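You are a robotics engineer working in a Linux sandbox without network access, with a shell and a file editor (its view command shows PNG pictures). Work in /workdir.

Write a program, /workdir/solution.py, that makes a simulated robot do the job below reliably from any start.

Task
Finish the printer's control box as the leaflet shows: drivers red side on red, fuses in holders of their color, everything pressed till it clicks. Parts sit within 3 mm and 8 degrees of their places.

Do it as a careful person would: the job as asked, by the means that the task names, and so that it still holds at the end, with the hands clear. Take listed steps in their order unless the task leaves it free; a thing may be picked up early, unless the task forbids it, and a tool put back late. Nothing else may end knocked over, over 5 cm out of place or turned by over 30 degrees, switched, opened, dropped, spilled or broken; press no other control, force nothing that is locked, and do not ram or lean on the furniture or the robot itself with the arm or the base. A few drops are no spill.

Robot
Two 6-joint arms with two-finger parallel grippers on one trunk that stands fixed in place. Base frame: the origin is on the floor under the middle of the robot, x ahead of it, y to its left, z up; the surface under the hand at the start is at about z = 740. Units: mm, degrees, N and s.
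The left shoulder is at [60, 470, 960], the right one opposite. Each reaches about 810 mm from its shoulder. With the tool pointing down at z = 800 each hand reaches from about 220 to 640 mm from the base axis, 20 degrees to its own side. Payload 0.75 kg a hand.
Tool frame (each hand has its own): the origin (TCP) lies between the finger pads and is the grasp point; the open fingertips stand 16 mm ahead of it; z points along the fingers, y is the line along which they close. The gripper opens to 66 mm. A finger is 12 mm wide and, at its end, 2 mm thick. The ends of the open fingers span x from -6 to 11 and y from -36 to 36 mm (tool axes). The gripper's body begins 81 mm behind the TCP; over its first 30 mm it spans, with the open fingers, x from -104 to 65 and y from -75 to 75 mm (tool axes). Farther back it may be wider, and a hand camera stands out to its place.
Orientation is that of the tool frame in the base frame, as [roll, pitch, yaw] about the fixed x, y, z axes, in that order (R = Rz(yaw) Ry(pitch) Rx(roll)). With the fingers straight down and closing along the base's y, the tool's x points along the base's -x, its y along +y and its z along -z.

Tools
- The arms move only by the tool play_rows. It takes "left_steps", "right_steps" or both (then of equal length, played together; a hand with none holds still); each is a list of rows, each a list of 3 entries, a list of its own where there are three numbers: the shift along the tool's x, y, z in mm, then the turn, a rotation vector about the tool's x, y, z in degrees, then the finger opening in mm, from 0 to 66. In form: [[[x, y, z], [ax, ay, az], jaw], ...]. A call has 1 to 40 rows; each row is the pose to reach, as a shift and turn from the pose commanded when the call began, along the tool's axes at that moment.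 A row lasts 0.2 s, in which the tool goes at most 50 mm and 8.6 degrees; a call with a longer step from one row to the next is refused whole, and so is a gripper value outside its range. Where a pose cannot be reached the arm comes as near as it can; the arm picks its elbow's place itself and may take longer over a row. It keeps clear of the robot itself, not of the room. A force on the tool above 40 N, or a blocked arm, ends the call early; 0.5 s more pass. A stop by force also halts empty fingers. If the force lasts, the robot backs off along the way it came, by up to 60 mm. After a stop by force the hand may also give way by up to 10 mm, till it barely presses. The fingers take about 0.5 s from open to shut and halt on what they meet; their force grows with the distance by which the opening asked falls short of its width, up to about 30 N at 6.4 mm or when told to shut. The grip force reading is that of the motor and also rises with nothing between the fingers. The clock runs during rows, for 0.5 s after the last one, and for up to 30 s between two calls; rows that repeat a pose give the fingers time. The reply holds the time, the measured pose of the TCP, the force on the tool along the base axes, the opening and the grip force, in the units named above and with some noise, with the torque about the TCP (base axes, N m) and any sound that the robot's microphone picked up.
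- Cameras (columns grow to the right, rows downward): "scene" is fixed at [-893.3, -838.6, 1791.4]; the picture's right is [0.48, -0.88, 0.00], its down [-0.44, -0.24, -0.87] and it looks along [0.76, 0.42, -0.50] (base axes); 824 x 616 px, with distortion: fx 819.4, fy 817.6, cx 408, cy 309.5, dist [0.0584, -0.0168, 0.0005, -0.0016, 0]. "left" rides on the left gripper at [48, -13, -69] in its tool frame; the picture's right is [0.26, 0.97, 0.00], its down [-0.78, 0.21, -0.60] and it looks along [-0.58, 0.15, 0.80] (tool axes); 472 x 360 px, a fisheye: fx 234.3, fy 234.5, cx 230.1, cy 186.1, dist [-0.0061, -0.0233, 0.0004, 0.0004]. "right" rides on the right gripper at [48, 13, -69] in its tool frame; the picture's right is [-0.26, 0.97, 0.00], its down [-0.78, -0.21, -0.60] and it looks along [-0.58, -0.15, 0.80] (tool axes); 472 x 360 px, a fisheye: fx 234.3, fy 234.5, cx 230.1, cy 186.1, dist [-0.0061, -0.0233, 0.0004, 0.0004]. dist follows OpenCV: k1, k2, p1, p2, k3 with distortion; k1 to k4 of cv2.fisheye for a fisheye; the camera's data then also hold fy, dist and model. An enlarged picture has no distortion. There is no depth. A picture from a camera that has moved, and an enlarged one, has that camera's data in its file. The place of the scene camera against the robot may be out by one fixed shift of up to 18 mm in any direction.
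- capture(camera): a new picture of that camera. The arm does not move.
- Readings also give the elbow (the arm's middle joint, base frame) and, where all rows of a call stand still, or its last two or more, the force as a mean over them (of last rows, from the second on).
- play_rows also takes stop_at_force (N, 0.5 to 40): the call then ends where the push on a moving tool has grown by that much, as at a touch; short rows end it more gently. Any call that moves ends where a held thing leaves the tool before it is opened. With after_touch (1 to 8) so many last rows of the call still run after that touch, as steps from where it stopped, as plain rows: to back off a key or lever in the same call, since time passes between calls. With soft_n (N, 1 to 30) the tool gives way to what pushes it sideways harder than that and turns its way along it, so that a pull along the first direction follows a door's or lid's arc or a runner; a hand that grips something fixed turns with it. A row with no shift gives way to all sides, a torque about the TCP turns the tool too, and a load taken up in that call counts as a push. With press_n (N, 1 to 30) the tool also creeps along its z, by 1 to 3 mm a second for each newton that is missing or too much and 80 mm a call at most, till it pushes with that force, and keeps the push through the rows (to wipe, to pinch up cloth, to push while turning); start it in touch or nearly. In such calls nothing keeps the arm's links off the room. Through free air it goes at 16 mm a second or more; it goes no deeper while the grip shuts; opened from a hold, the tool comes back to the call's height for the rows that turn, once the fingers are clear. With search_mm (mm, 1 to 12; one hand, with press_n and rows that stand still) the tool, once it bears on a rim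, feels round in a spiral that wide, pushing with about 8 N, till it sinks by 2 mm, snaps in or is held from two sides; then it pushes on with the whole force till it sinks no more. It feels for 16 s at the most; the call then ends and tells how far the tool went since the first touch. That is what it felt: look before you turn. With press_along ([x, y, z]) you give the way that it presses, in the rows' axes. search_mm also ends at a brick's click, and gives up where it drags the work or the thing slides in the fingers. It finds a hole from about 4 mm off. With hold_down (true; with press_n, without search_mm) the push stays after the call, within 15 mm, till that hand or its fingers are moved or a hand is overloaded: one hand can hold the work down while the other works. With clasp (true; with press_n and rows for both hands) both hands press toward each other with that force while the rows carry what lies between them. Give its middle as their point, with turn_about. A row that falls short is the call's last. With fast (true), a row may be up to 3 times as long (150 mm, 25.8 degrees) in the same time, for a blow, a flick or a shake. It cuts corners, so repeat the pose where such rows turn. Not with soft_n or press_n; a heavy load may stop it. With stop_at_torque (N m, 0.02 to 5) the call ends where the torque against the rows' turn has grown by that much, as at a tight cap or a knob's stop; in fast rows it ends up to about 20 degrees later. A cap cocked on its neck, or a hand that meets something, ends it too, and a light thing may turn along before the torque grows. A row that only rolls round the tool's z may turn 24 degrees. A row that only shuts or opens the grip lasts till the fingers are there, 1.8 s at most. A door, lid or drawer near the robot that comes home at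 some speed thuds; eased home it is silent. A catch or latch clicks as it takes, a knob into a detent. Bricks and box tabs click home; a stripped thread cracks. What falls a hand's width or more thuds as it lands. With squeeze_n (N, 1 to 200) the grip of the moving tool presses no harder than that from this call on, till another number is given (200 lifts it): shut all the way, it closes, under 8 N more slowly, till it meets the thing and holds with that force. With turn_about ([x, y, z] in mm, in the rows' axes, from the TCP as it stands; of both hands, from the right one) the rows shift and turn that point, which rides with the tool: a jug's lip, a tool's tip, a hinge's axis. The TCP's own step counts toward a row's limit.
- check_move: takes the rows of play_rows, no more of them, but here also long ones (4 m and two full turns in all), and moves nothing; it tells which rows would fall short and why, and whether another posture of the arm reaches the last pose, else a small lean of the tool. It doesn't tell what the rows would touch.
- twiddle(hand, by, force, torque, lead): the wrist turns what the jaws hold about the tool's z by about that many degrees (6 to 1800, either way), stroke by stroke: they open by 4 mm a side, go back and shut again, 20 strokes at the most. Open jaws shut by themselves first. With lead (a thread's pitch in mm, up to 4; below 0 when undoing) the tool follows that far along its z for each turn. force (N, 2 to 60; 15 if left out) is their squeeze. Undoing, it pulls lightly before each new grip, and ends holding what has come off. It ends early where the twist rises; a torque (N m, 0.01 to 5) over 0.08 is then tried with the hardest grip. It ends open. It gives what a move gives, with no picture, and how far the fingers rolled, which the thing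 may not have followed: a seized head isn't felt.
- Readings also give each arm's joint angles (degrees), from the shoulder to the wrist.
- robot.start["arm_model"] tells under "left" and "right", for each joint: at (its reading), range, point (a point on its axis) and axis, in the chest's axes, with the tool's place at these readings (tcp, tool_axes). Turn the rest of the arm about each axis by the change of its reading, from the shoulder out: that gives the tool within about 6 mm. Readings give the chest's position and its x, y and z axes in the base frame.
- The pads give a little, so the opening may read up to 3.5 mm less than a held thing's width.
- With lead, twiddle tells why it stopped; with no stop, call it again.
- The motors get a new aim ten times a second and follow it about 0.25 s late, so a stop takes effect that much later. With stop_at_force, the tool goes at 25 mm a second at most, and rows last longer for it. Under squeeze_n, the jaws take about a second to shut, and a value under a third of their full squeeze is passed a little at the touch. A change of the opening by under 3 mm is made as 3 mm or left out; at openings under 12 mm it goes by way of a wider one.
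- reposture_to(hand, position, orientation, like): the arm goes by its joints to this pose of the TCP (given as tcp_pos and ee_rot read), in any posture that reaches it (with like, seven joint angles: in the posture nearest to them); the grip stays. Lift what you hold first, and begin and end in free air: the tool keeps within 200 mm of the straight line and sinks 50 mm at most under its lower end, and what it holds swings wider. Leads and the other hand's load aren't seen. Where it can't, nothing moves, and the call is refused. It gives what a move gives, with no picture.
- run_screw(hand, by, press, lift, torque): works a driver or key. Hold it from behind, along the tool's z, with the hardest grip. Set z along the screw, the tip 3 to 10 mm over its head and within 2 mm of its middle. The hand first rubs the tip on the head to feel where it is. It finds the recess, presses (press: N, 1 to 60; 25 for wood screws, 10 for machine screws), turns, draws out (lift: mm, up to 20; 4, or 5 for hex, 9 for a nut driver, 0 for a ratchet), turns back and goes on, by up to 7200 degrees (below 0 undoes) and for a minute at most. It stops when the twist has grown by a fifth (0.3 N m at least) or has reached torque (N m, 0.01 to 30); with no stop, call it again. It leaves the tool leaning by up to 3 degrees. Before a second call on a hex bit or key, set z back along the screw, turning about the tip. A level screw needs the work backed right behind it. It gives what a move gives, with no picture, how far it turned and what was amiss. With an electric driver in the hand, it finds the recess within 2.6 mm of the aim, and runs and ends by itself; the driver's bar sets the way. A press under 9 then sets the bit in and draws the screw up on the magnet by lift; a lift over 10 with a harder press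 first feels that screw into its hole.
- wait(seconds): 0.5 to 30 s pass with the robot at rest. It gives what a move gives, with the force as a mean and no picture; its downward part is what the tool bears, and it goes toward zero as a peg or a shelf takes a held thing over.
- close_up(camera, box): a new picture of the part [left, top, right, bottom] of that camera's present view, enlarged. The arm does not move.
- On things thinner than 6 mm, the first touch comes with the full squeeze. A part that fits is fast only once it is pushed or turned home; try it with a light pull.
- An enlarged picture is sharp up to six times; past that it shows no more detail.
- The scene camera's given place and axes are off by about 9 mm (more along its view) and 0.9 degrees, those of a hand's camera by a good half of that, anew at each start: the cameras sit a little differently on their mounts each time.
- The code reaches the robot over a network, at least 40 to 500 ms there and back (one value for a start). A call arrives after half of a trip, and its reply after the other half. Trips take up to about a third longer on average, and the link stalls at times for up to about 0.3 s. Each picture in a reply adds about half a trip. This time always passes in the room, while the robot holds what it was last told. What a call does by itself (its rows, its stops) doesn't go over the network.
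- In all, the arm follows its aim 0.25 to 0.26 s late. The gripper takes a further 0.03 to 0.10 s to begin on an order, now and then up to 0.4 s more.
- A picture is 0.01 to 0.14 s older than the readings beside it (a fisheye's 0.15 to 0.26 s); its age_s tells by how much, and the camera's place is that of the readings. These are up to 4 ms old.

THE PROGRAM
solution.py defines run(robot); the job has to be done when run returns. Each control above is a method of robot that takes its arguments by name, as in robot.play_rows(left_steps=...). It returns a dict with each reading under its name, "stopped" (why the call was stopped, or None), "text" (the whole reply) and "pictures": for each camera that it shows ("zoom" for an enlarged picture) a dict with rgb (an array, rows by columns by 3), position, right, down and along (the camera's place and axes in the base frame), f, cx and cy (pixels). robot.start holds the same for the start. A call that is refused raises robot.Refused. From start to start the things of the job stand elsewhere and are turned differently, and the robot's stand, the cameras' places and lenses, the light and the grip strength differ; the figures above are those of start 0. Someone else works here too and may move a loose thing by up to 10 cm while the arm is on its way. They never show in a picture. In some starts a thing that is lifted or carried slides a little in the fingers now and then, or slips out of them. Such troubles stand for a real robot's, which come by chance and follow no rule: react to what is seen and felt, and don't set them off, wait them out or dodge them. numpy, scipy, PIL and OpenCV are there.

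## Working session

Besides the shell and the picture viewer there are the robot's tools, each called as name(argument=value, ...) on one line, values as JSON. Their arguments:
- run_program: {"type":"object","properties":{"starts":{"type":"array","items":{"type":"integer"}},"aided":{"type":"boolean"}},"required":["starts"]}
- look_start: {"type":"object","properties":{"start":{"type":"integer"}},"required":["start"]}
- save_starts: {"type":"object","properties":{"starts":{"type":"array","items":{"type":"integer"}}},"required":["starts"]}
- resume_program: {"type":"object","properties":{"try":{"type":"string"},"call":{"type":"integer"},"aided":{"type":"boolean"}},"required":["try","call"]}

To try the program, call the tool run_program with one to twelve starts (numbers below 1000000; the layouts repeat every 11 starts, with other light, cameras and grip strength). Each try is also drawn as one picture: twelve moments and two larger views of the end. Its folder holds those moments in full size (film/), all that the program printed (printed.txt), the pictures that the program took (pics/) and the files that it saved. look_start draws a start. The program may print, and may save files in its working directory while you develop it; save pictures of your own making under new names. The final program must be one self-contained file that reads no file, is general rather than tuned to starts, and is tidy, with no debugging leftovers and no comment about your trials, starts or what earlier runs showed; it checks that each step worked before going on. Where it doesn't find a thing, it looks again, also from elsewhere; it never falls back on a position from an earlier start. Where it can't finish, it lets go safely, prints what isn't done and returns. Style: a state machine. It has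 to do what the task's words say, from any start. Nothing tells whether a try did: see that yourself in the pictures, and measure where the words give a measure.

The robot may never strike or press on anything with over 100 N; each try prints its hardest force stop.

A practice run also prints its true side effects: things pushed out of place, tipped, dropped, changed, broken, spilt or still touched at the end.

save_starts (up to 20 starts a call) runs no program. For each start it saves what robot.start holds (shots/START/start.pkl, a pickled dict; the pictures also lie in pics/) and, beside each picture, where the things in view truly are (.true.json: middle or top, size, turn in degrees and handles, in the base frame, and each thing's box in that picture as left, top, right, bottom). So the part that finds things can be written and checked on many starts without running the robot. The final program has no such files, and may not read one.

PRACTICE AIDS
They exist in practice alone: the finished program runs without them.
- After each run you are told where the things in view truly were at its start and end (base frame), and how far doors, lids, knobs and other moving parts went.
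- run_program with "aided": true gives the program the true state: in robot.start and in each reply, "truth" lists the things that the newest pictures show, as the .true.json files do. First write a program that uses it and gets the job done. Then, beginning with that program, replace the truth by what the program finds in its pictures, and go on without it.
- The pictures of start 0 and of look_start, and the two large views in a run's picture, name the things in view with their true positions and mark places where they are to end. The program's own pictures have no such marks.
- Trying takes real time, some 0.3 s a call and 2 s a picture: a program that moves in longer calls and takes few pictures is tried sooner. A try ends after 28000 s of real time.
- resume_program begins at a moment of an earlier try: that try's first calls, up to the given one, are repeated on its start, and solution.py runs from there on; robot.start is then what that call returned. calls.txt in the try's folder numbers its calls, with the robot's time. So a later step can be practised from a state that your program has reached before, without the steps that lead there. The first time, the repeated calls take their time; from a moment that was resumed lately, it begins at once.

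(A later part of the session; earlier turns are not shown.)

```bash
cd /workdir; cat src/a_geometry.py src/b_shapes.py
```

```text
"""Finishes the printer's control box: stepper drivers, fuses, cover and knob.

The arms reach straight down only near their shoulders, and the small parts lie on their sides.
So the box is slid to where one arm (the fitter) reaches all of it, and the other arm (the helper)
picks each part up and hands it over upright. Every fine move is measured with the hand cameras,
by fitting a solid model to the picture. Lengths are in mm, angles in degrees, forces in N.
"""
import contextlib
import copy
import functools
import itertools
from collections import Counter
from dataclasses import dataclass

import cv2
import numpy as np
from scipy.optimize import least_squares
from scipy.spatial.transform import Rotation

# ---------------------------------------------------------------------------------------------
# Poses, as 4 x 4 matrices
# ---------------------------------------------------------------------------------------------


def shift(x=0.0, y=0.0, z=0.0):
    pose = np.eye(4)
    pose[:3, 3] = x, y, z
    return pose


def turn(x=0.0, y=0.0, z=0.0):
    """The pose turned by this rotation vector."""
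    pose = np.eye(4)
    pose[:3, :3] = cv2.Rodrigues(np.radians(np.array([x, y, z], float)))[0]
    return pose


def inverse(pose):
    back = np.eye(4)
    back[:3, :3] = pose[:3, :3].T
    back[:3, 3] = -pose[:3, 3] @ pose[:3, :3]
    return back


def carry(pose, points):
    return np.asarray(points, float) @ pose[:3, :3].T + pose[:3, 3]


def placed(pose, position):
    """The same orientation at another position."""
    moved = pose.copy()
    moved[:3, 3] = position
    return moved


def gap(start, end):
    """Shift and rotation vector from one pose to another, in the axes of the first."""
    step = inverse(start) @ end
    return np.r_[step[:3, 3], Rotation.from_matrix(step[:3, :3]).as_rotvec(degrees=True)]


def nudge(step):
    return shift(*step[:3]) @ turn(*step[3:])


def heading(vector):
    return np.degrees(np.arctan2(vector[1], vector[0]))


def length(vector):
    return np.linalg.norm(vector, axis=-1)


def pointing(yaw, tilt=0.0):
    """Hand orientation: fingers down, camera side away from `yaw`, tips leaning toward it."""
    return turn(z=yaw) @ turn(y=180 - tilt)


# ---------------------------------------------------------------------------------------------
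# Solid models
# ---------------------------------------------------------------------------------------------

TABLE = 740.0

# Each paint as (log brightness, red - green, yellow - blue), and how far each of these strays.
PAINTS = {
    "red": ((-0.5, 1.15, 0.68), (0.45, 0.28, 0.16)),
    "yellow": ((0.05, 0.2, 0.92), (0.4, 0.09, 0.17)),
    "gold": ((-0.45, 0.27, 0.52), (0.45, 0.18, 0.25)),
    "orange": ((0.0, 0.64, 0.78), (0.3, 0.13, 0.13)),
    "green": ((-0.72, -0.6, 0.12), (0.33, 0.23, 0.09)),
    "teal": ((-0.25, -0.63, -0.36), (0.4, 0.11, 0.09)),
    "navy": ((-0.75, -0.29, -0.55), (0.25, 0.1, 0.18)),
    "white": ((0.35, 0.02, 0.05), (0.35, 0.06, 0.09)),
    "grey": ((-0.1, -0.01, 0.01), (0.55, 0.07, 0.1)),
    "black": ((-1.35, 0.0, 0.01), (0.42, 0.1, 0.12)),
    "table": ((-0.15, -0.19, -0.25), (0.45, 0.07, 0.1)),
    "slate": ((-0.5, -0.15, -0.21), (0.4, 0.08, 0.11)),
    "any": ((-0.1, 0.0, 0.0), (0.62, 0.6, 0.6)),
    "hidden": ((0.0, 0.0, 0.0), (9.0, 9.0, 9.0)),
}
PAINT = {name: index for index, name in enumerate(PAINTS)}
TONE, STRAY = (np.array([paint[i] for paint in PAINTS.values()], np.float32) for i in (0, 1))


def contrast_signs():
    """For each pair of paints, which way each colour channel surely steps between them."""
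    level = np.exp(TONE[:, :1])
    mean = level * np.c_[np.ones(len(TONE)), TONE[:, 1:]]
    stray = np.hypot(mean * STRAY[:, :1], level * STRAY * [0, 1, 1])
    step = mean[:, None] - mean[None]
    return np.sign(step) * (np.abs(step) > np.hypot(stray[:, None], stray[None]))


CONTRAST = contrast_signs()


class Shape:
    """A body made of convex solids, each given as (lower and upper ring of corners, paint)."""

    def __init__(self, solids):
        self.solids = list(solids)
        normals, offsets, first, paints, edges, beside, smooth = [], [], [], [], [], [], []
        for (low, high), paint in self.solids:
            count, base = len(low), len(normals)
            after = (np.arange(count) + 1) % count
            caps = [np.cross(ring, ring[after]).sum(0) for ring in (low, high)]
            normal = np.r_[np.cross(high[after] - low, high - low[after]), caps]
            centre = np.r_[(low + high + low[after] + high[after]) / 4, [low.mean(0), high.mean(0)]]
            outward = np.sign((normal * (centre - centre[-2:].mean(0))).sum(1))
            normal *= (outward / length(normal))[:, None]
            first.append(base)
            normals += list(normal)
            offsets += list((normal * centre).sum(1))
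            paints += [PAINT[paint]] * (count + 2)
            for i in range(count):
                edges += [(low[i], low[after[i]]), (high[i], high[after[i]]), (low[i], high[i])]
                beside += [(base + i, base + j) for j in (count, count + 1, (i - 1) % count)]
                smooth += [False, False, count > 8]
        self.normal, self.offset, self.first, self.paint = map(np.array, (normals, offsets, first, paints))
        self.edges, self.beside, self.smooth = map(np.array, (edges, beside, smooth))
        self.solid = np.repeat(np.arange(len(first)), np.diff(first + [len(normals)]))
        self.corners = self.edges[:, 0]
        self.middle = (self.corners.min(0) + self.corners.max(0)) / 2
        self.radius = length(self.corners - self.middle).max()
        self.large = self.radius > 80
        along = [np.linspace(a, b, 2 + int(length(b - a) / self.radius * 5)) for a, b in self.edges]
        points = np.concatenate(along)
        self.points = points[np.unique((points / self.radius * 12).round(), axis=0, return_index=True)[1]]

    def distance(self, pose, hull):
        """How far, at the least, each ball of a hull stays outside the shape."""
        points = carry(inverse(pose), hull[:, :3])
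        apart = length(points - self.middle) - self.radius
        near = apart - hull[:, 3] < 60
        if near.any():
            apart[near] = np.maximum.reduceat(points[near] @ self.normal.T - self.offset, self.first, 1).min(1)
        return apart - hull[:, 3]

    def cast(self, pose, eye, rays):
        """For unit rays from the eye: how far each goes till it meets the shape, and which face."""
        eye, rays = carry(inverse(pose), eye), rays @ pose[:3, :3]
        depth, face = np.full(len(rays), np.inf), np.zeros(len(rays), int)
        near = np.flatnonzero(length(np.cross(rays, self.middle - eye)) < self.radius)
        for batch in np.array_split(near, 1 + len(near) // 2000) if len(near) else ():
            slope = (rays[batch] @ self.normal.T).astype(np.float32)
            slope[slope == 0] = 1e-9
            reach = (self.offset - self.normal @ eye).astype(np.float32) / slope
            enter = np.where(slope < 0, reach, -np.inf)
            inside = np.maximum.reduceat(enter, self.first, 1)
            outside = np.minimum.reduceat(np.where(slope > 0, reach, np.inf), self.first, 1)
            inside[(inside > outside) | (inside < 0)] = np.inf
            depth[batch] = inside.min(1)
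            face[batch] = np.where(self.solid == inside.argmin(1)[:, None], enter, -np.inf).argmax(1)
        return depth, face


def cast(scene, eye, rays, ground="table"):
    """Distance to, and paint of, what each ray meets first in a list of (shape, pose)."""
    depth, paint = np.full(len(rays), np.inf), np.full(len(rays), PAINT[ground])
    for shape, pose in scene:
        reach, face = shape.cast(pose, eye, rays)
        nearer = reach < depth
        depth[nearer], paint[nearer] = reach[nearer], shape.paint[face[nearer]]
    return depth, paint


def solid_hull(shape, pose):
    return np.c_[carry(pose, shape.points), np.zeros(len(shape.points))]


def clearance(hull, scene):
    """How far a hull, given as points with radii, stays from a list of (shape, pose)."""
    return min(shape.distance(pose, hull).min() for shape, pose in scene)


def block(x, y, width, depth, heights, paint, taper=0.0):
    square = np.array([(-1, -1), (1, -1), (1, 1), (-1, 1)])
    rings = [square * (width / 2 - inset, depth / 2 - inset) + (x, y) for inset in (0, taper)]
    return np.array([np.c_[ring, [z] * 4] for ring, z in zip(rings, heights)], float), paint


def drum(x, y, radii, heights, paint, sides=24):
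    angle = np.arange(sides) * 2 * np.pi / sides
    rings = [np.c_[x + r * np.cos(angle), y + r * np.sin(angle), [z] * sides] for r, z in zip(radii, heights)]
    return np.array(rings), paint


@functools.lru_cache
def fingers(opening, pad=0.0):
    """Both fingers in the hand's frame, whose origin lies between their very ends."""
    def ring(side, x, y, z):
        x, y = (x[0] - pad, x[1] + pad), side * (opening / 2 + np.array([y[0] - pad, y[1] + pad]))
        return [(x[0], y[0], z), (x[1], y[0], z), (x[1], y[1], z), (x[0], y[1], z)]

    solids = []
    for side in (1, -1):
        tip = [ring(side, (-19.6, 12.8), (4.0, 19.4), -40), ring(side, (-5, 5), (-0.1, 1.6), pad)]
        root = [ring(side, (-40, 22), (3, 32), -76), ring(side, (-21, 14), (3, 21), -38)]
        solids += [(np.array(tip, float), "black"), (np.array(root, float), "hidden")]
    return Shape(solids)


@functools.lru_cache
def gripper(opening, outward):
    """The fingers with the camera, the body and the wrist behind them."""
    return Shape(fingers(opening).solids + [
        block(45, -13 * outward, 32, 36, (-100, -72), "hidden"),
        block(-22, 0, 170, 150, (-160, -97), "hidden"),
        drum(0, 0, (50, 50), (-260, -160), "hidden", 8),
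    ])


# The box, its origin on the table under its middle. Each part's own origin lies where it seats.
DRIVER_SEATS = [(x, 22, 55.24) for x in (-63, -35, -7, 21)]
FUSE_SEATS = {"red": (47, 22, 55.73), "yellow": (69, 22, 55.73)}
COVER_SEAT = (0, 0, 40)
SHAFT, SHAFT_TOP = (60, -31), 88
BOARD_TOP, COVER_TOP = 47, 78

# What stands on the board, as the arguments of block().
FITTINGS = [
    *((x + side, y, 4.15, 22.3, (BOARD_TOP, z), paint)
      for x, y, z in DRIVER_SEATS for side, paint in ((-6.35, "red"), (6.35, "black"))),
    *((x, 49.3, 12.3, 5.7, (BOARD_TOP, 51.5), "white") for x, _, _ in DRIVER_SEATS),
    *((x, y, 8.8, 22.76, (BOARD_TOP, z), paint) for paint, (x, y, z) in FUSE_SEATS.items()),
    (-33, -31, 53.6, 23.6, (BOARD_TOP, 56.6), "black"),
    (20, -32, 16, 16, (BOARD_TOP, 48.5), "black"),
    (*SHAFT, 11, 11, (BOARD_TOP, 54), "grey"),
]
BOX = Shape([
    block(0, 0, 140, 80, (0, 5), "hidden"),
    block(0, 0, 174, 114, (5, 38), "slate"),
    block(0, 0, 186, 126, (38, 40), "grey"),
    block(0, 0, 179, 119, (40, 44.5), "grey"),
    block(0, 0, 179, 119, (44.5, 46.8), "grey", 2.5),
    block(0, 0, 172.4, 112.6, (46, 46.9), "black"),
    block(0, 0, 168, 108, (46, BOARD_TOP), "green"),
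    block(-33, -31, 46.4, 16.2, (56, 56.7), "navy"),
    drum(*SHAFT, (3, 3), (54, SHAFT_TOP), "grey", 12),
    *(block(*fitting) for fitting in FITTINGS),
])
COVER = Shape([
    block(0, 0, 186, 126, (0, 38), "teal"),
    block(0, 3, 69, 30, (38, 56), "teal"),
    block(-33, -31, 48, 19, (37, 38.1), "grey"),
    drum(*SHAFT, (4.5, 4.5), (37, 38.1), "black", 16),
    *(block(7 * i, 3, 2.5, 18, (55, 56.1), "black") for i in range(-4, 5)),
])
DRIVER = Shape([
    *(block(x, 0, 2.5, 20.3, z, paint)
      for x, paint in ((-6.35, "red"), (6.35, "black")) for z in ((0, 2.5), (4.1, 4.5))),
    block(0, 0, 15.2, 20.4, (2.5, 4.1), "white"),
    block(0, 0, 9, 14, (4.65, 6), "grey"),
    block(0, 0, 8, 13.9, (6, 17.05), "black"),
    *(block(x, 0, 1, 14, (6, 17.1), "grey") for x in (-4, -2, 0, 2, 4)),
    *(block(x, (i - 3.5) * 2.54, 0.6, 0.6, (-5.5, 0), "gold") for x in (-6.35, 6.35) for i in range(8)),
])
FUSES = {
    paint: Shape([
        block(0, 0, 4.9, 18.4, (0, 10.7), paint),
        block(0, 0, 5.9, 19.1, (10.7, 12.6), paint),
        *(block(0, y, 0.65, 5.4, (-6.6, 0), "grey") for y in (-4.8, 4.8)),
        *(block(0, y, 2, 2, (12, 12.65), "grey") for y in (-7.1, 7.1)),
    ])
    for paint in FUSE_SEATS
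}
KNOB = Shape([
    drum(0, 0, (12.1, 12.2), (0, 14.5), "orange"),
    drum(0, 0, (12.2, 11.0), (14.5, 18), "orange"),
    drum(0, 0, (3.2, 3.2), (-0.1, 1), "black", 12),
])
RACK = Shape([block(0, 0, 90, 40, (0, 3), "white"), *(block(x, 0, 9, 23, (3, 12), "white") for x in (-22, 22))])
FOREARM_SHAPE = Shape([block(150, 0, 380, 90, (-45, 45), "hidden")])

# What is fixed: the table, the robot's own stand, and the far end of the table with the leaflet.
TABLE_TOP = Shape([block(500, 0, 3000, 3000, (TABLE - 300, TABLE), "table")]), shift()
STAND = Shape([block(-200, 0, 760, 1400, (770, 833), "hidden")]), shift()
FAR_END = Shape([block(200, 0, 400, 2000, (0, 600), "hidden")]), shift(725, 0, TABLE) @ turn(y=15)
```

```bash
cd /workdir; cat src/c_vision.py
```

```text
# ---------------------------------------------------------------------------------------------
# Seeing: finding a model in a picture by its colours, and fitting it to the edges
# ---------------------------------------------------------------------------------------------


def unit(vector):
    return vector / length(vector)[..., None]


def project(lens, points):
    """Pixels of points that are given in the camera's axes."""
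    across = length(points[..., :2])[..., None] + 1e-9
    if lens.get("model") == "fisheye":
        angle = np.arctan2(across, points[..., 2:])
        radius = angle * np.polyval([*lens["dist"][::-1], 1], angle ** 2)
    else:
        radius = across / np.maximum(points[..., 2:], 1e-3)
    focal = lens["f"], lens.get("fy", lens["f"])
    return points[..., :2] / across * radius * focal + (lens["cx"] - 0.5, lens["cy"] - 0.5)


class View:
    """A picture, the pose of its camera, and the (shape, pose) pairs that may hide things in it."""

    def __init__(self, picture, camera, screens=()):
        self.lens, self.camera, self.screens = picture, camera, list(screens)
        channels = np.array([[1 / 3, 1, 0.5], [1 / 3, -1, 0.5], [1 / 3, 0, -1]], np.float32)
        self.colour = cv2.GaussianBlur(picture["rgb"].astype(np.float32), (0, 0), 0.8) @ channels

    @property
    def eye(self):
        return self.camera[:3, 3]

    def move(self, change):
        """Correct the place of the camera, and of its own fingers, which are the first screen."""
        self.camera = change @ self.camera
        self.screens = [(shape, change @ pose) for shape, pose in self.screens[:1]] + self.screens[1:]

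    def behind(self, shape, pose):
        """The same view with one more screen."""
        view = copy.copy(self)
        view.screens = self.screens + [(shape, pose)]
        return view

    def pixels(self, points):
        return project(self.lens, carry(inverse(self.camera), points))

    def shows(self, pixels):
        inside = ((pixels > 4) & (pixels < np.array(self.colour.shape[1::-1]) - 5)).all(-1)
        if self.lens.get("model") == "fisheye":
            inside &= length(pixels - (self.lens["cx"], self.lens["cy"])) < self.lens["f"] * 0.97
        return inside

    def exposure(self, shape, pose):
        """The share of a posed shape that no screen hides."""
        way = carry(pose, shape.points) - self.eye
        return np.mean(cast(self.screens, self.eye, unit(way))[0] > length(way) - 2)

    def sample(self, pixels, blur=0.0):
        colour = cv2.GaussianBlur(self.colour, (0, 0), blur) if blur > 0.7 else self.colour
        return cv2.remap(colour, pixels.astype(np.float32), None, cv2.INTER_LINEAR, None, cv2.BORDER_REPLICATE)

    def evidence(self, grid):
        """For each paint, from -1 to 1: how much better than what is known it explains each point."""
        pixels = self.pixels(grid)
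        colour = self.sample(pixels, 0.35 * np.median(length(np.diff(pixels, axis=1))))
        level = colour[..., :1] + 15
        tone = np.concatenate([np.log(level / 130), colour[..., 1:] / level], -1)
        misfit = np.stack([0.5 * (((tone - mean) / stray) ** 2).sum(-1) + np.log(stray).sum()
                           for mean, stray in zip(TONE, STRAY)]).clip(max=1.0)
        known = cast(self.screens, self.eye, unit(grid - self.eye).reshape(-1, 3))[1].reshape(grid.shape[:2])
        ground = np.full(known.shape, np.inf)
        for paint in np.unique(known):
            near = cv2.dilate((known == paint).astype(np.uint8), np.ones((3, 3))) > 0
            ground[near] = np.minimum(ground, misfit[paint])[near]
        clear = self.shows(pixels) & (cv2.dilate((known == PAINT["hidden"]).astype(np.uint8), np.ones((3, 3))) == 0)
        return ((ground - misfit) / 3).clip(-1, 1).astype(np.float32) * clear


class Outline:
    """Points along those edges of a posed shape that a view shows."""

    def __init__(self, shape, pose, view, ground, most):
        front = (shape.normal @ carry(inverse(pose), view.eye) > shape.offset)[shape.beside]
        wanted = np.where(shape.smooth, front[:, 0] != front[:, 1], front.any(1))
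        wanted &= shape.paint[shape.beside[:, 0]] != PAINT["hidden"]
        wanted &= (carry(inverse(view.camera) @ pose, shape.edges)[..., 2] > 5).all(1)
        edge = np.flatnonzero(wanted)
        ends = view.pixels(carry(pose, shape.edges[edge]))
        count = np.minimum(length(ends[:, 1] - ends[:, 0]) / 4 + 0.6, 400).astype(int)
        share = (np.arange(count.sum()) - np.repeat(count.cumsum() - count, count) + 0.5) / np.repeat(count, count)
        edge = np.repeat(edge, count)
        along = shape.edges[edge, 1] - shape.edges[edge, 0]
        points = shape.edges[edge, 0] + along * share[:, None]
        keep = np.flatnonzero(view.shows(view.pixels(carry(pose, points))))
        keep = keep[np.linspace(0, len(keep) - 1, min(len(keep), most)).astype(int)]
        edge, along, points = edge[keep], along[keep] @ pose[:3, :3].T, points[keep]

        world = carry(pose, points)
        depth = length(world - view.eye)
        aside = unit(np.cross(world - view.eye, along)) * (0.8 * depth / view.lens["f"])[:, None]
        tangent = unit(view.pixels(world + 0.01 * unit(along)) - view.pixels(world))
        normal = tangent[:, ::-1] * (1, -1)
        normal *= np.sign(((view.pixels(world + aside) - view.pixels(world)) * normal).sum(1))[:, None]
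        rays = unit(np.r_[world + aside, world - aside] - view.eye)
        reach, face = (found.reshape(2, -1) for found in shape.cast(pose, view.eye, rays))
        screened = cast(view.screens, view.eye, rays)[0].reshape(2, -1)
        paint = np.where(np.isfinite(reach), shape.paint[face], PAINT[ground])
        paint[screened < reach] = PAINT["any"]
        same = paint[0] == paint[1]
        seen = ((shape.solid[face] == shape.solid[shape.beside[edge, 0]]) & np.isfinite(reach)).any(0)
        seen &= (reach.min(0) > depth * (1 - 5 / view.lens["f"]) - 0.25) & (screened > depth).all(0)
        seen &= (paint != PAINT["hidden"]).all(0)
        seen &= ~(same & ((shape.normal[face[0]] * shape.normal[face[1]]).sum(1) > 0.9))
        self.view, self.points, self.normal = view, points[seen], normal[seen]
        self.sign, self.weight = CONTRAST[paint[0], paint[1]][seen], np.where(same, 0.25, 1.0)[seen]

    def strength(self, slope):
        """How strongly these colour steps across each point speak for its edge."""
        slope, sign = slope * (1, 0.8, 0.8), self.sign[:, None]
        right = np.where(sign == 0, 0.6 * np.abs(slope), np.maximum(slope * sign, 0))
        return np.maximum(length(right) - 1.5 * length(np.maximum(-slope * sign, 0)), 0)

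    def match(self, pose, sigma):
        """For each point: how many pixels off the likeliest edge lies, and how good that edge is."""
        reach = int(2.5 * sigma) + 4
        steps = np.arange(-reach, reach + 1)
        line = self.view.pixels(carry(pose, self.points))[:, None] + steps[:, None] * self.normal[:, None]
        aside = self.normal[:, None, ::-1] * (1.5, -1.5)
        colour = sum(self.view.sample(line + aside * i) for i in (-1, 0, 1)) / 3
        strength = self.strength(colour[:, 2:] - colour[:, :-2])
        before, here, after = strength[:, :-2], strength[:, 1:-1], strength[:, 2:]
        peak = (here > before) & (here >= after)
        off = steps[2:-2] + np.where(peak, 0.5 * (before - after) / np.minimum(before - 2 * here + after, -1e-6), 0)
        quality = peak * here ** 2 / (here ** 2 + 81) * np.exp(-0.5 * (off / sigma) ** 2)
        return off[np.arange(len(off)), quality.argmax(1)], quality.max(1)

    def likely_shifts(self, pose, slack, count):
        """The poses, shifted across the line of sight by up to `slack`, at which the edges suit best."""
        points = carry(pose, self.points)
        centre = points.mean(0)
        grid = facing_grid(self.view.eye, centre, slack / 20, 20)
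        moves = self.view.pixels(grid) - self.view.pixels(centre)
        blur = max(length(moves[20, 21]), 1.2)
        pixels, across = self.view.pixels(points)[:, None] + moves.reshape(-1, 2), self.normal[:, None] * blur
        step = self.strength(self.view.sample(pixels + across, blur) - self.view.sample(pixels - across, blur))
        score = (self.weight @ (step / (step + 15))).reshape(grid.shape[:2]).astype(np.float32)
        tops = score == cv2.dilate(score, np.ones((3, 3)))
        return [shift(*point - centre) @ pose for point in grid[tops][np.argsort(-score[tops])[:count]]]


def fit(shape, pose, views, spread, sigmas, ground="table", prior=None, most=600):
    """Move a shape onto the edges in the views. Gives its pose and the share of edges found.

    `spread` tells how far, along and about its own axes, it may lie from `prior`.
    """
    prior = pose if prior is None else prior
    stiffness = np.diag(1.0 / np.square(spread))
    for sigma in sigmas:
        outlines = [Outline(shape, pose, view, ground, most) for view in views]
        outlines = [outline for outline in outlines if len(outline.points)]
        for _ in range(2):
            normal, pull = stiffness.copy(), -stiffness @ gap(prior, pose)
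            for outline in outlines:
                off, quality = outline.match(pose, sigma)
                pixels = outline.view.pixels(carry(pose, outline.points + 0.1 * np.eye(4, 3, -1)[:, None]))
                slope = ((pixels[1:] - pixels[0]) * outline.normal).sum(-1).T / 0.1
                slope = np.c_[slope, np.radians(np.cross(outline.points, slope))]
                weight = outline.weight * quality / (2 * sigma) ** 2
                normal += slope.T @ (slope * weight[:, None])
                pull += slope.T @ (weight * off)
            pose = pose @ nudge(np.linalg.solve(normal, pull))
    found = sum(outline.match(pose, sigmas[-1])[1] @ outline.weight for outline in outlines)
    return pose, found / (sum(outline.weight.sum() for outline in outlines) + 10)


def best_fit(shape, prior, guesses, views, spread):
    """Fit closely from the expected pose and coarsely from other guesses, and polish what suits best."""
    starts = [(prior, (3, 2, 1.2)), *((guess, (10, 6, 3.5, 2, 1.2)) for guess in guesses)]
    tried = [fit(shape, start, views, spread, sigmas, "any", prior, 250) for start, sigmas in starts]
    return fit(shape, max(tried, key=lambda one: one[1])[0], views, spread, (2, 1.2, 1.2), "any", prior, 1500)


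def facing_grid(eye, centre, cell, half):
    """A square grid of points round `centre`, across the line of sight."""
    sight = unit(centre - eye)
    across = unit(np.cross(sight, np.eye(3)[np.abs(sight).argmin()]))
    steps = np.arange(-half, half + 1) * cell
    return centre + steps[None, :, None] * across + steps[:, None, None] * np.cross(sight, across)


def colour_fit(shape, pose, view):
    """The share of a posed shape, as far as it is in sight, that has the right colours."""
    grid = facing_grid(view.eye, carry(pose, shape.middle), shape.radius / 28, 28)
    evidence, rays = view.evidence(grid).reshape(len(PAINT), -1), unit(grid - view.eye).reshape(-1, 3)
    depth, face = shape.cast(pose, view.eye, rays)
    seen = np.flatnonzero((depth < cast(view.screens, view.eye, rays)[0]) & view.shows(view.pixels(grid)).ravel())
    return evidence[shape.paint[face[seen]], seen].sum() / (len(seen) + 100)


def likely_poses(shape, view, centre, slack, attitudes, count):
    """Try each attitude at all places within `slack` of `centre`; give the poses that suit best."""
    cell, half = shape.radius / 15, 15
    spare = int(slack / cell) + 1
    grid = facing_grid(view.eye, centre, cell, half + spare)
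    windows = np.lib.stride_tricks.sliding_window_view(view.evidence(grid), (2 * spare + 1,) * 2, (1, 2))
    rays = unit(grid[spare:-spare, spare:-spare] - view.eye).reshape(-1, 3)
    found = []
    for attitude in attitudes:
        pose = placed(attitude, centre) @ shift(*-shape.middle)
        depth, face = shape.cast(pose, view.eye, rays)
        hit = np.flatnonzero(np.isfinite(depth))
        score = windows[(shape.paint[face[hit]], *np.divmod(hit, 2 * half + 1))].sum(0)
        row, column = np.unravel_index(score.argmax(), score.shape)
        found.append((score.max(), shift(*grid[row + half, column + half] - centre) @ pose))
    return [pose for _, pose in sorted(found, key=lambda one: -one[0])[:count]]


def peaks(evidence, grid, size, count):
    """The points of a grid at which the evidence forms a patch of about this radius."""
    sigma = 0.45 * size / length(grid[0, 1] - grid[0, 0])
    patch = cv2.GaussianBlur(evidence.clip(0), (0, 0), sigma)
    patch -= cv2.GaussianBlur(patch, (0, 0), 3 * sigma)
    tops = (patch == cv2.dilate(patch, np.ones((int(4 * sigma) | 1,) * 2))) & (patch > 0.08)
    return grid[tops][np.argsort(-patch[tops])[:count]]


def landings(shape, pose, eye, scene):
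    """Slide a pose along the line of sight. Gives where it rests on the table, and on a thing of the scene."""
    sight = unit(carry(pose, shape.middle) - eye)
    pose = shift(*sight * (TABLE - carry(pose, shape.corners)[:, 2].min()) / sight[2]) @ pose
    back = 100 / -sight[2]
    while scene and back > 0:
        room = clearance(solid_hull(shape, shift(*-sight * back) @ pose), scene)
        if room < -1.5:
            return [pose, shift(*-sight * back) @ pose]
        back -= max(room, 0.7)
    return [pose]


def recognise(shape, view, guesses, spread, slack=np.inf):
    """Fit each guess and then poses near the best. Gives the pose, and from 0 to 1 how well it agrees."""
    sight = carry(guesses[0], shape.middle) - view.eye
    reach = min(shape.radius / 12, slack / 4)
    sigmas = np.geomspace(max(reach * view.lens["f"] / length(sight), 2), 1.2, 5)

    def tried(guess, prior):
        pose, edges = fit(shape, guess, [view], spread, sigmas, prior=prior, most=300)
        astray = length(pose[:3, 3] - guesses[0][:3, 3]) / slack
        return edges + 0.5 * colour_fit(shape, pose, view) - 0.08 * astray, pose, prior

    best = max((tried(guess, guess) for guess in guesses), key=lambda one: one[0])
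    for _ in range(3):
        merit, pose, prior = best
        ways = 1.5 * reach * np.r_[pose[:3, :2].T, [3 * unit(sight)]]
        near = [shift(*way) @ placed(prior, pose[:3, 3]) for way in np.r_[ways, -ways]]
        best = max(best, *(tried(guess, prior) for guess in near), key=lambda one: one[0])
        if best[0] < merit + 0.02:
            break
    pose, edges = fit(shape, best[1], [view], np.maximum(spread, 3), (2, 1.2, 1.2), prior=best[2], most=1500)
    return pose, edges if shape.large else (2 * edges + colour_fit(shape, pose, view)) / 3


def follow(shape, pose, view, slack, swing=4.0, attitudes=()):
    """Find a thing again within `slack` and `swing` of a pose, or turned as one of `attitudes`."""
    guesses = [pose] + likely_poses(shape, view, carry(pose, shape.middle), slack, [pose, *attitudes], 4)
    outline = Outline(shape, pose, view, "table", 250)
    if len(outline.points):
        guesses += outline.likely_shifts(pose, slack, 4)
    return recognise(shape, view, guesses, (slack / 2,) * 3 + (swing,) * 3, slack)


def likelier(shape, pose, twin, views, margin):
    """A pose, or else its look-alike `twin` if that explains the edges and colours better by this margin."""
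    def weighed(start):
        found = fit(shape, start, views, (1, 1, 1, 3, 3, 3), (4, 2.5, 1.2), "any", most=400)[0]
        outlines = [Outline(shape, found, view, "any", 1500) for view in views]
        edges = sum((one.match(found, 3)[1] - 0.4) @ one.weight for one in outlines if len(one.points))
        colours = np.mean([colour_fit(shape, found, view) for view in views])
        return edges, sum(one.weight.sum() for one in outlines), colours, found

    edges, total, colours, found = zip(weighed(pose), weighed(pose @ twin))
    lead = (edges[1] - edges[0]) / (max(total) + 10) + 0.5 * (colours[1] - colours[0])
    return found[1] if lead > margin else pose


def levelled(pose):
    return shift(*pose[:3, 3]) @ turn(z=heading(pose[:, 0]))
```

```bash
cd /workdir; cat src/d_arm.py src/e_bench.py
```

```text
# ---------------------------------------------------------------------------------------------
# The arms
# ---------------------------------------------------------------------------------------------

TIP = shift(3.1, 0, 16.5)       # from the TCP to the hand's frame
WRIST = (-3.1, 0, -216.3)       # the middle of the wrist in the hand's frame
UPPER_ARM, FOREARM, STRETCH = np.hypot(60, 300), 300.0, 599.0
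LOWEST = np.array([-120, -100, 8, -120, 14, -166])
HIGHEST = np.array([120, 68, 172, 120, 121, 166])
STIFFNESS = np.array([43, 265, 227, 10.9, 37, 10.4])    # of the joints, in N m a radian
FRICTION = np.array([0.33, 0.8, 0.55, 0.7, 0.5, 0.7])   # how far each trails its aim
SAG = np.array([0, -0.45, 0.1, 0, 0, 0])
UP = np.array([0.0, 0.0, 1.0])


class Trouble(Exception):
    """A step did not work."""


def lattice(*axes):
    return np.stack(np.meshgrid(*axes), -1).reshape(-1, len(axes))


@functools.lru_cache
def gripper_hull(opening, outward):
    """Points on the gripper in the hand's frame, each with the radius that it stands for."""
    groups = []
    for back in (0, 3, 6, 10, 15, 22, 30, 40, 55, 75):
        share = min(back / 40, 1.4)
        across = opening / 2 + np.array([4 * share, 1.6 + 17.8 * share])
        along = np.linspace(-5 - 14.6 * share, 5 + 7.8 * share, 4)
        groups.append((lattice(along, np.r_[across, -across], [-back]), 0.04 * back))
    groups.append((lattice((36, 53), (-10 - 13 * outward, 10 - 13 * outward), (-79, -92)), 9))
    groups.append((lattice(np.linspace(-97, 52, 8), np.linspace(-66, 66, 7), [-107]), 14))
    groups.append((lattice((-95, -45, 5, 50), (-64, 0, 64), (-140,)), 22))
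    groups.append((lattice([0], [0], (-180, -216)), 50))
    return np.concatenate([np.c_[points, [radius] * len(points)] for points, radius in groups])


class Link:
    """The robot, and what it last reported."""

    def __init__(self, robot):
        self.robot, self.latest = robot, robot.start
        self.clicked = self.popped = False      # whether a catch was heard to take, or to let go

    def call(self, name, **arguments):
        try:
            reply = getattr(self.robot, name)(**arguments)
        except self.robot.Refused as refusal:
            raise Trouble(f"{name} was refused: {refusal}") from None
        if "left_tcp_pos" in reply:
            self.latest = reply
        heard = str(reply.get("heard"))
        self.clicked = (self.clicked or "snap" in heard or "click" in heard) and "pop" not in heard
        self.popped |= "pop" in heard
        return reply


class Hand:
    """One arm. Joint angles are as the motors count them; poses are where the hand truly is."""

    def __init__(self, link, side):
        self.link, self.side, self.outward = link, side, 1 if side == "left" else -1
        self.shoulder = np.add(link.latest["arm_model"][side]["point"][1], link.latest["chest position"])
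        self.error = np.zeros(12)   # offsets of the joints, then of the hand on the wrist
        self.aim, self.jaw = self.angles, min(self.width, 66.0)
        self.adrift = True          # whether the aim is only guessed, as after a stop
        self.lags = {}              # how far the joints trailed, by the ways in which they moved
        self.slack = SAG            # how far they trailed when the hand last came to rest in free air
        self.load = self.hold = self.held_width = None  # the thing in the fingers, and its pose there
        picture = link.latest["pictures"][side]
        self.lens = {key: value for key, value in picture.items() if key != "rgb"}
        axes = Rotation.from_matrix(np.transpose([picture[key] for key in ("right", "down", "along")]))
        self.camera = inverse(self.pose) @ shift(*picture["position"]) @ turn(*axes.as_rotvec(degrees=True))
        self.home = shift(self.shoulder[0] + 250, self.shoulder[1] * 0.9, TABLE + 260) @ pointing(0)

    # Readings

    @property
    def width(self):
        return self.link.latest[f"{self.side}_grip_width"]

    @property
    def angles(self):
        reading = self.link.latest
        rotation = Rotation.from_euler("xyz", reading[f"{self.side}_ee_rot"], degrees=True)
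        return self.solve(shift(*reading[f"{self.side}_tcp_pos"]) @ turn(*rotation.as_rotvec(degrees=True)) @ TIP)

    @property
    def pose(self):
        return self.pose_at(self.angles)

    @property
    def slipped(self):
        return self.load is not None and self.width < self.held_width * 0.5

    # Kinematics

    def elbow(self, q):
        return shift(*self.shoulder) @ turn(z=q[0]) @ turn(y=q[1]) @ shift(60, 0, 300) @ turn(y=q[2] - 90)

    def forward(self, q):
        wrist = self.elbow(q) @ shift(FOREARM) @ turn(x=q[3]) @ turn(y=q[4]) @ turn(x=q[5]) @ turn(y=90)
        return wrist @ shift(*np.negative(WRIST))

    def reach_for(self, wrist):
        """The first three angles, which bring the wrist to this point or as near as they can."""
        way = wrist - self.shoulder
        span = np.clip(length(way), 100, STRETCH)
        raised, bend = np.degrees(np.arccos([
            (UPPER_ARM ** 2 + span ** 2 - FOREARM ** 2) / (2 * UPPER_ARM * span),
            (UPPER_ARM ** 2 + FOREARM ** 2 - span ** 2) / (2 * UPPER_ARM * FOREARM)]))
        crank = heading((300, 60))
        return np.array([heading(way), heading((way[2], length(way[:2]))) - raised - crank, 180 + crank - bend])

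    def solve(self, pose):
        arm = self.reach_for(carry(pose, WRIST))
        m = inverse(turn(z=arm[0]) @ turn(y=arm[1] + arm[2] - 90)) @ pose @ turn(y=-90)
        wrist = np.arctan2(m[1, 0], -m[2, 0]), np.arccos(np.clip(m[0, 0], -1, 1)), np.arctan2(m[0, 1], m[0, 2])
        return np.r_[arm, np.degrees(wrist)]

    def pose_at(self, q, error=None):
        error = self.error if error is None else error
        return self.forward(q + error[:6]) @ nudge(error[6:])

    def joints(self, pose):
        return self.solve(pose @ inverse(nudge(self.error[6:]))) - self.error[:6]

    def strain(self, pose):
        """How awkward a pose is for this arm: 0 if easy, infinite if out of its reach."""
        if not 230 < length(carry(pose, WRIST) - self.shoulder) < STRETCH - 4:
            return np.inf
        q = self.joints(pose)
        room = np.minimum(q - LOWEST, HIGHEST - q)
        if room.min() < 0:
            return np.inf
        tight = np.maximum(1 - room / (10, 5, 45, 40, 12, 20), 0)
        return tight @ (1, 1, 3, 1, 2, 3) + abs(q[3]) / 100 + abs(q[5]) / 300

    # The room that the arm takes up

    def hull(self, pose, opening=None):
        points = gripper_hull(round(self.width if opening is None else opening), self.outward)
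        return np.c_[carry(pose, points[:, :3]), points[:, 3]]

    def bulk(self, q):
        """The hull together with the forearm and the load."""
        pose, forearm = self.pose_at(q), carry(self.elbow(q), lattice(np.linspace(0, FOREARM, 6), [0], [0]))
        load = [solid_hull(self.load.shape, pose @ self.hold)] if self.load else []
        return np.vstack([self.hull(pose), np.c_[forearm, [45] * 6], *load])

    def solids(self, q=None, without=()):
        q = self.angles if q is None else q
        pose = self.pose_at(q)
        load = [(self.load.shape, pose @ self.hold)] if self.load not in (None, *without) else []
        return [(gripper(round(self.width), self.outward), pose), (FOREARM_SHAPE, self.elbow(q)), *load]

    # Paths, as lists of joint angles

    def straight(self, start, end, step=12.0):
        way = gap(start, end)
        rows = int(max(length(way[:3]) / step, length(way[3:]) / 3))
        return [self.joints(start @ nudge(way * share)) for share in np.linspace(0, 1, 2 + rows)[1:]]

    def sweep(self, start, end):
        """The wrist goes straight while its own joints turn evenly."""
        first, last = (carry(self.forward(q), WRIST) for q in (start, end))
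        rows = int(max(length(last - first) / 30, np.abs(end - start)[3:].max() / 6))
        return [np.r_[self.reach_for(first + (last - first) * share), (start + (end - start) * share)[3:]]
                for share in np.linspace(0, 1, 2 + rows)]

    # Moving

    def play(self, path, jaw=None, rest=0):
        """Aim at each set of angles in turn. Then stay there for `rest` more rows, and set the fingers."""
        aims = [self.aim]
        for q in path:
            step = gap(self.forward(aims[-1]), self.forward(q))
            aims += list(np.linspace(aims[-1], q, 2 + int(max(length(step[:3]) / 42, length(step[3:]) / 7.5)))[1:])
        jaw = self.jaw if jaw is None else float(np.clip(jaw, 0, 66))
        rows = [(q, self.jaw) for q in aims[1:]] + [(aims[-1], jaw)] * rest
        for first in range(0, len(rows), 40):
            batch, origin = rows[first:first + 40], self.forward(self.aim) @ inverse(TIP)
            steps = [[*gap(origin, self.forward(q) @ inverse(TIP)).reshape(2, 3).tolist(), gape] for q, gape in batch]
            reply = self.link.call("play_rows", **{f"{self.side}_steps": steps})
            problem = reply["stopped"] or ("out of reach" in reply["text"] and "out of reach")
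            self.aim, self.jaw = self.angles if problem else batch[-1][0], batch[-1][1]
            if problem:
                self.adrift = True
                raise Trouble(f"the {self.side} hand stopped: {problem}")
            if self.slipped:
                raise Trouble(f"the {self.side} hand has lost the {self.load.kind.name}")

    def settle(self):
        """If the aim is not known, command the pose that the hand is in. That is refused near the other hand."""
        if self.adrift:
            aim = self.angles + SAG
            pose = self.forward(aim) @ inverse(TIP)
            tilt = Rotation.from_matrix(pose[:3, :3]).as_euler("xyz", degrees=True)
            with contextlib.suppress(Trouble):
                self.link.call("reposture_to", hand=self.side, position=pose[:3, 3].tolist(), orientation=tilt.tolist())
                self.aim, self.adrift = aim, False

    def grip(self, jaw):
        self.play([], jaw, rest=5)

    def relax(self):
        """Stop pushing on whatever the hand touches."""
        self.play([self.angles + self.slack], rest=2)

    def push(self, start, down, aside=0 * UP):
        """From the angles at which the hand touched, press down and to one side with these forces."""
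        sideways = self.give(aside)
        sideways += np.tanh(sideways / 0.1) * FRICTION * (1, 0, 0, 1, 1, 0)
        self.play([start + self.slack + self.give(-down * UP) + sideways], rest=3)

    def glide(self, goal, step=5.0):
        """Go on straight from where the hand is. Joints that have no way to go are held still."""
        moving = np.abs(self.joints(goal) - self.angles) > 0.2
        lag = np.where(moving, self.aim - self.angles, self.slack * (0, 1, 1, 0, 1, 0))
        self.play([q + lag for q in self.straight(self.pose, goal, step)], rest=2)

    def draw(self, way, force=0.0):
        """Go straight by this vector, with a lead for the joints' friction and for a force against it."""
        path = self.straight(self.pose, shift(*way) @ self.pose, 8)
        lead = np.tanh((path[0] - self.angles) / 0.1) * FRICTION + SAG + self.give(force * unit(way))
        self.play([q + lead for q in path], rest=2)

    def line_up(self, goal, way, tolerance, tries=4):
        """Run up to a pose along `way`, again and again, till the aim makes up for the joints' friction."""
        end = self.joints(goal)
        run = end - self.joints(shift(*-20 * way) @ goal)
        sense = np.where(run < -0.05, -1, 1)
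        run = sense * np.maximum(np.abs(run), 2.8 * FRICTION)
        lag = self.lags.setdefault(tuple(sense), sense * FRICTION + SAG)
        for attempt in range(tries):
            self.play([end + lag - run * share for share in (1, 1, 1, 0.8, 0.6, 0.4, 0.2, 0.08, 0)], rest=2)
            lag += (end - self.angles).clip(-2, 2) * (0.6 if attempt else 0.9)
            self.slack = self.aim - self.angles
            miss, askew = self.pose[:3, 3] - goal[:3, 3], length(gap(goal, self.pose)[3:])
            if max(length(np.cross(miss, way)), abs(miss @ way) / 2, askew / 2) < tolerance:
                break

    def give(self, force):
        """By how much the joints' aims must lead for the fingertips to push with this force."""
        q = self.angles
        moves = np.array([self.forward(q + step)[:3, 3] - self.forward(q)[:3, 3] for step in 0.01 * np.eye(6)])
        return np.degrees(moves @ force / np.radians(0.01) / 1000 / STIFFNESS)

    # Looking

    def view(self, picture, screens):
        return View(picture, self.pose @ self.camera, [(fingers(round(self.width), 0.8), self.pose), *screens])

    def overview(self, screens=()):
        return self.view(self.link.call("capture", camera=self.side)["pictures"][self.side], screens)

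    def close_up(self, point, radius, screens=()):
        """An enlarged picture of what lies within `radius` of a point."""
        seen = carry(inverse(self.pose @ self.camera), point)
        half = np.clip(self.lens["f"] * np.arctan(radius / length(seen)), 30, 170)
        middle = np.clip(project(self.lens, seen), half, (472 - half, 360 - half))
        box = [float(edge) for edge in (*middle - half, *middle + half)]
        return self.view(self.link.call("close_up", camera=self.side, box=box)["pictures"]["zoom"], screens)

    def calibrate_camera(self):
        """Find from the sight of its own fingers where the camera sits on the hand. Tells whether that is sure."""
        view = View(self.overview().lens, self.camera)
        sight = unit(-view.eye)
        guesses = [shift(*sight * depth + (x, y, 0)) for x, y, depth in lattice((-6, 0, 6), (-6, 0, 6), (-9, 0, 9))]
        pose, score = best_fit(fingers(self.width), shift(), guesses, [view], (8, 8, 8, 0.6, 0.6, 0.6))
        if score > 0.5:
            self.camera = inverse(pose) @ self.camera
        return score > 0.75


def calibrate_arms(hands, sightings):
    """Find the arms' errors from (hand, angles, pose in its frame) of one thing that stands on the table.

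    Gives that thing's pose, and by how much each sighting still differs from it.
    """
    usual = np.tile([1, 0.8, 1, 2.5, 2, 3, 3, 3, 3, 0.6, 0.6, 0.6], 2)

    def standing(x):
        return shift(x[0], x[1], TABLE) @ turn(z=x[2])

    def gaps(x):
        errors = dict(zip(hands, x[3:].reshape(2, 12)))
        return np.array([gap(standing(x), hand.pose_at(q, errors[hand]) @ seen) for hand, q, seen in sightings])

    def misfit(x):
        return np.r_[(gaps(x) / (1, 1, 1.5, 0.35, 0.35, 0.35)).ravel(), x[3:] / usual]

    hand, q, seen = sightings[0]
    first = hand.pose_at(q) @ seen
    found = least_squares(misfit, np.r_[first[:2, 3], heading(first[:, 0]), np.zeros(24)], loss="soft_l1").x
    hands[0].error, hands[1].error = found[3:].reshape(2, 12)
    return standing(found), length(gaps(found)[:, :3])


# ---------------------------------------------------------------------------------------------
# The things of the job
# ---------------------------------------------------------------------------------------------

X, Y, Z = np.eye(3)


@dataclass(eq=False)
class Grip:
    """A way to take hold of a thing, in its own frame."""
    centre: tuple       # the point between the pads
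    axis: np.ndarray    # the line along which they close
    width: float
    depth: float        # how far the fingertips reach past the centre
    firm: bool = True   # fit for handing over, and not only for a short carry

    def from_above(self):
        """The two hand poses that take this grip along the thing's own vertical."""
        return [shift(*self.centre) @ pointing(heading(self.axis) + side) @ shift(z=self.depth) for side in (90, -90)]


@dataclass(eq=False)
class Kind:
    name: str
    shape: Shape
    paints: tuple           # the colours that give it away from afar
    rests: tuple            # the attitudes in which it can lie
    grips: tuple = ()       # for picking it up
    fitting: tuple = ()     # for pressing it home
    placings: tuple = ()    # the attitudes in which to set it down, if these are not its rests
    twin: np.ndarray = None     # the turn after which it looks much the same, but doesn't fit
    turns: tuple = (0,)     # about its vertical, under which it fits as well
    entry: float = 0.0      # how far above its seat it begins to go in
    play: float = 0.0       # how far off it may be there
    snug: float = 0.0       # how far above its seat the catch begins to resist

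    def attitudes(self):
        return [turn(z=yaw) @ rest for rest in self.rests for yaw in range(0, 360, 12)]

    def right_way(self, pose, views, margin=0.03):
        """A pose found in these views, or its look-alike if they speak for that."""
        return pose if self.twin is None else likelier(self.shape, pose, self.twin, views, margin)


BOX_KIND = Kind("box", BOX, ("green",), (turn(),), grips=(
    *(Grip((x, y, 53), Y, depth, 3) for x, y, _, depth, _, _ in FITTINGS if y == DRIVER_SEATS[0][1]),
    *(Grip((x, y, 53), X, 16.85, 3) for x, y, _ in DRIVER_SEATS),
    *(Grip((x, -31, 53), Y, 23.6, 3) for x in (-50, -33, -16)),
    Grip((-33, -31, 53), X, 53.6, 3)))
DRIVER_KIND = Kind(
    "driver", DRIVER, ("black", "white", "red", "gold"),
    (turn(y=-103.6), turn(y=103.6), turn(x=104), turn(x=-104), turn(), turn(x=180)),
    grips=(Grip((0, 0, 2.3), Y, 20.4, 7), Grip((0, 0, 2.3), X, 15.2, 7), Grip((0, 0, 5.8), Z, 22.6, 7, False)),
    fitting=(Grip((0, 0, 12), X, 9, 3.5), Grip((0, 0, 12), Y, 14, 3.5)),
    twin=turn(z=180), entry=5.5, play=1.0, snug=1.2)
FUSE_RESTS = (turn(y=-88), turn(x=180), turn())
ON_END = turn(x=90)     # a fuse that stands so can't be handed over, and is set down leaning, to come to lie flat
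FUSE_KINDS = {
    paint: Kind(
        f"{paint} fuse", shape, (paint,), (*FUSE_RESTS, ON_END),
        grips=(Grip((0, 0, 4), Y, 18.4, 3), Grip((0, 0, 4), X, 4.9, 4), Grip((0, 0, 3), Z, 19.2, 3, False)),
        fitting=(Grip((0, 0, 8), X, 5.9, 4),), placings=(*FUSE_RESTS, turn(y=30) @ ON_END, turn(y=-30) @ ON_END),
        twin=shift(z=12.6) @ turn(x=180), turns=(0, 180), entry=6.6, play=1.3, snug=4.2)
    for paint, shape in FUSES.items()
}
COVER_KIND = Kind(
    "cover", COVER, ("teal",), (turn(),),
    grips=(Grip((0, 3, 49), Y, 30, 6, False),), fitting=(Grip((0, 3, 49), Y, 30, 7),),
    entry=12, play=1.5, snug=4)
KNOB_GRIPS = tuple(Grip((0, 0, 9), turn(z=yaw)[:3, 0], 24.4, 4) for yaw in range(0, 180, 30))
KNOB_KIND = Kind(
    "knob", KNOB, ("orange",), (turn(), turn(x=180), turn(x=90)),
    grips=(*KNOB_GRIPS, Grip((0, 0, 9), Z, 18, 5, False)), fitting=KNOB_GRIPS,
    twin=shift(z=18) @ turn(x=180), turns=tuple(range(0, 360, 20)), entry=9, play=1.3, snug=2.5)
RACK_KIND = Kind("rack", RACK, ("white",), (turn(),))

# The leaflet's steps in their order: what goes where on the box.
STEPS = [
    *((DRIVER_KIND, shift(*seat)) for seat in DRIVER_SEATS),
    *((FUSE_KINDS[paint], shift(*seat)) for paint, seat in FUSE_SEATS.items()),
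    (COVER_KIND, shift(*COVER_SEAT)),
    (KNOB_KIND, shift(*SHAFT, COVER_TOP + 1)),
]


class Thing:
    def __init__(self, kind, pose, shape):
        self.kind, self.pose, self.shape = kind, pose, shape

    @property
    def middle(self):
        return carry(self.pose, self.shape.middle)

    @property
    def top(self):
        """Four points just above the thing."""
        low, high = self.shape.corners.min(0), self.shape.corners.max(0)
        return carry(self.pose, lattice(*0.7 * np.c_[low, high][:2], [min(high[2], 60) + 2]))


class Bench:
    """What is known to lie on the table, and the steps that are left."""

    def __init__(self):
        self.things, self.steps = [], list(STEPS)
        self.fitted = []        # the steps that are done
        self.missed = []        # things that were not found again, to be kept clear of till they are

    def all(self, kind):
        return [thing for thing in self.things if thing.kind is kind]

    @property
    def box(self):
        return next(iter(self.all(BOX_KIND)), None)

    @property
    def closed(self):
        return any(kind is COVER_KIND for kind, _ in self.fitted)

    @property
    def deck(self):
        """The height of the face on which a thing comes to lie that falls on the box."""
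        return COVER_TOP if self.closed else BOARD_TOP

    def assembly(self, without=None):
        """The shape of the box with the parts that are fitted."""
        return Shape(BOX.solids + [(carry(step[1], rings), paint) for step in self.fitted if step is not without
                                   for rings, paint in step[0].shape.solids])

    def seat_under(self, kind, pose):
        """The present step's seat, turned to suit, if such a part at this pose stands in it or on its rim."""
        for yaw in kind.turns if kind is self.steps[0][0] else ():
            seat = self.steps[0][1] @ turn(z=yaw)
            miss = gap(self.box.pose @ seat, pose)
            if length(miss[:2]) < 6 and miss[2] < kind.entry + 3 and length(miss[3:]) < 13:
                return seat
        return None

    def paints(self, kind):
        return COVER_KIND.paints if kind is BOX_KIND and self.closed else kind.paints

    def missing(self, *held):
        wanted = Counter([BOX_KIND, RACK_KIND, *(kind for kind, _ in self.steps)])
        return list(wanted - Counter(thing.kind for thing in self.things + list(held)))

    def scene(self, *without):
        return [(thing.shape, thing.pose) for thing in self.things if thing not in without]

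    def obstacles(self, *without):
        return self.scene(*without) + [(thing.shape, thing.pose) for thing in self.missed] + [STAND, FAR_END]

    def add(self, thing):
        self.things.append(thing)
        if thing.kind not in self.missing():
            self.missed = [other for other in self.missed if other.kind is not thing.kind]

    def miss(self, thing):
        self.things.remove(thing)
        self.missed += [thing] if thing.shape.large else []

    def fit(self, part):
        """The present step is done with this part."""
        self.things.remove(part)
        self.fitted.append(self.steps.pop(0))
        self.box.shape = self.assembly()

    def unfit(self, step):
        """This step has to be done again, before the others."""
        self.fitted = [other for other in self.fitted if other is not step]
        self.steps.insert(0, step)
        self.box.shape = self.assembly()
```

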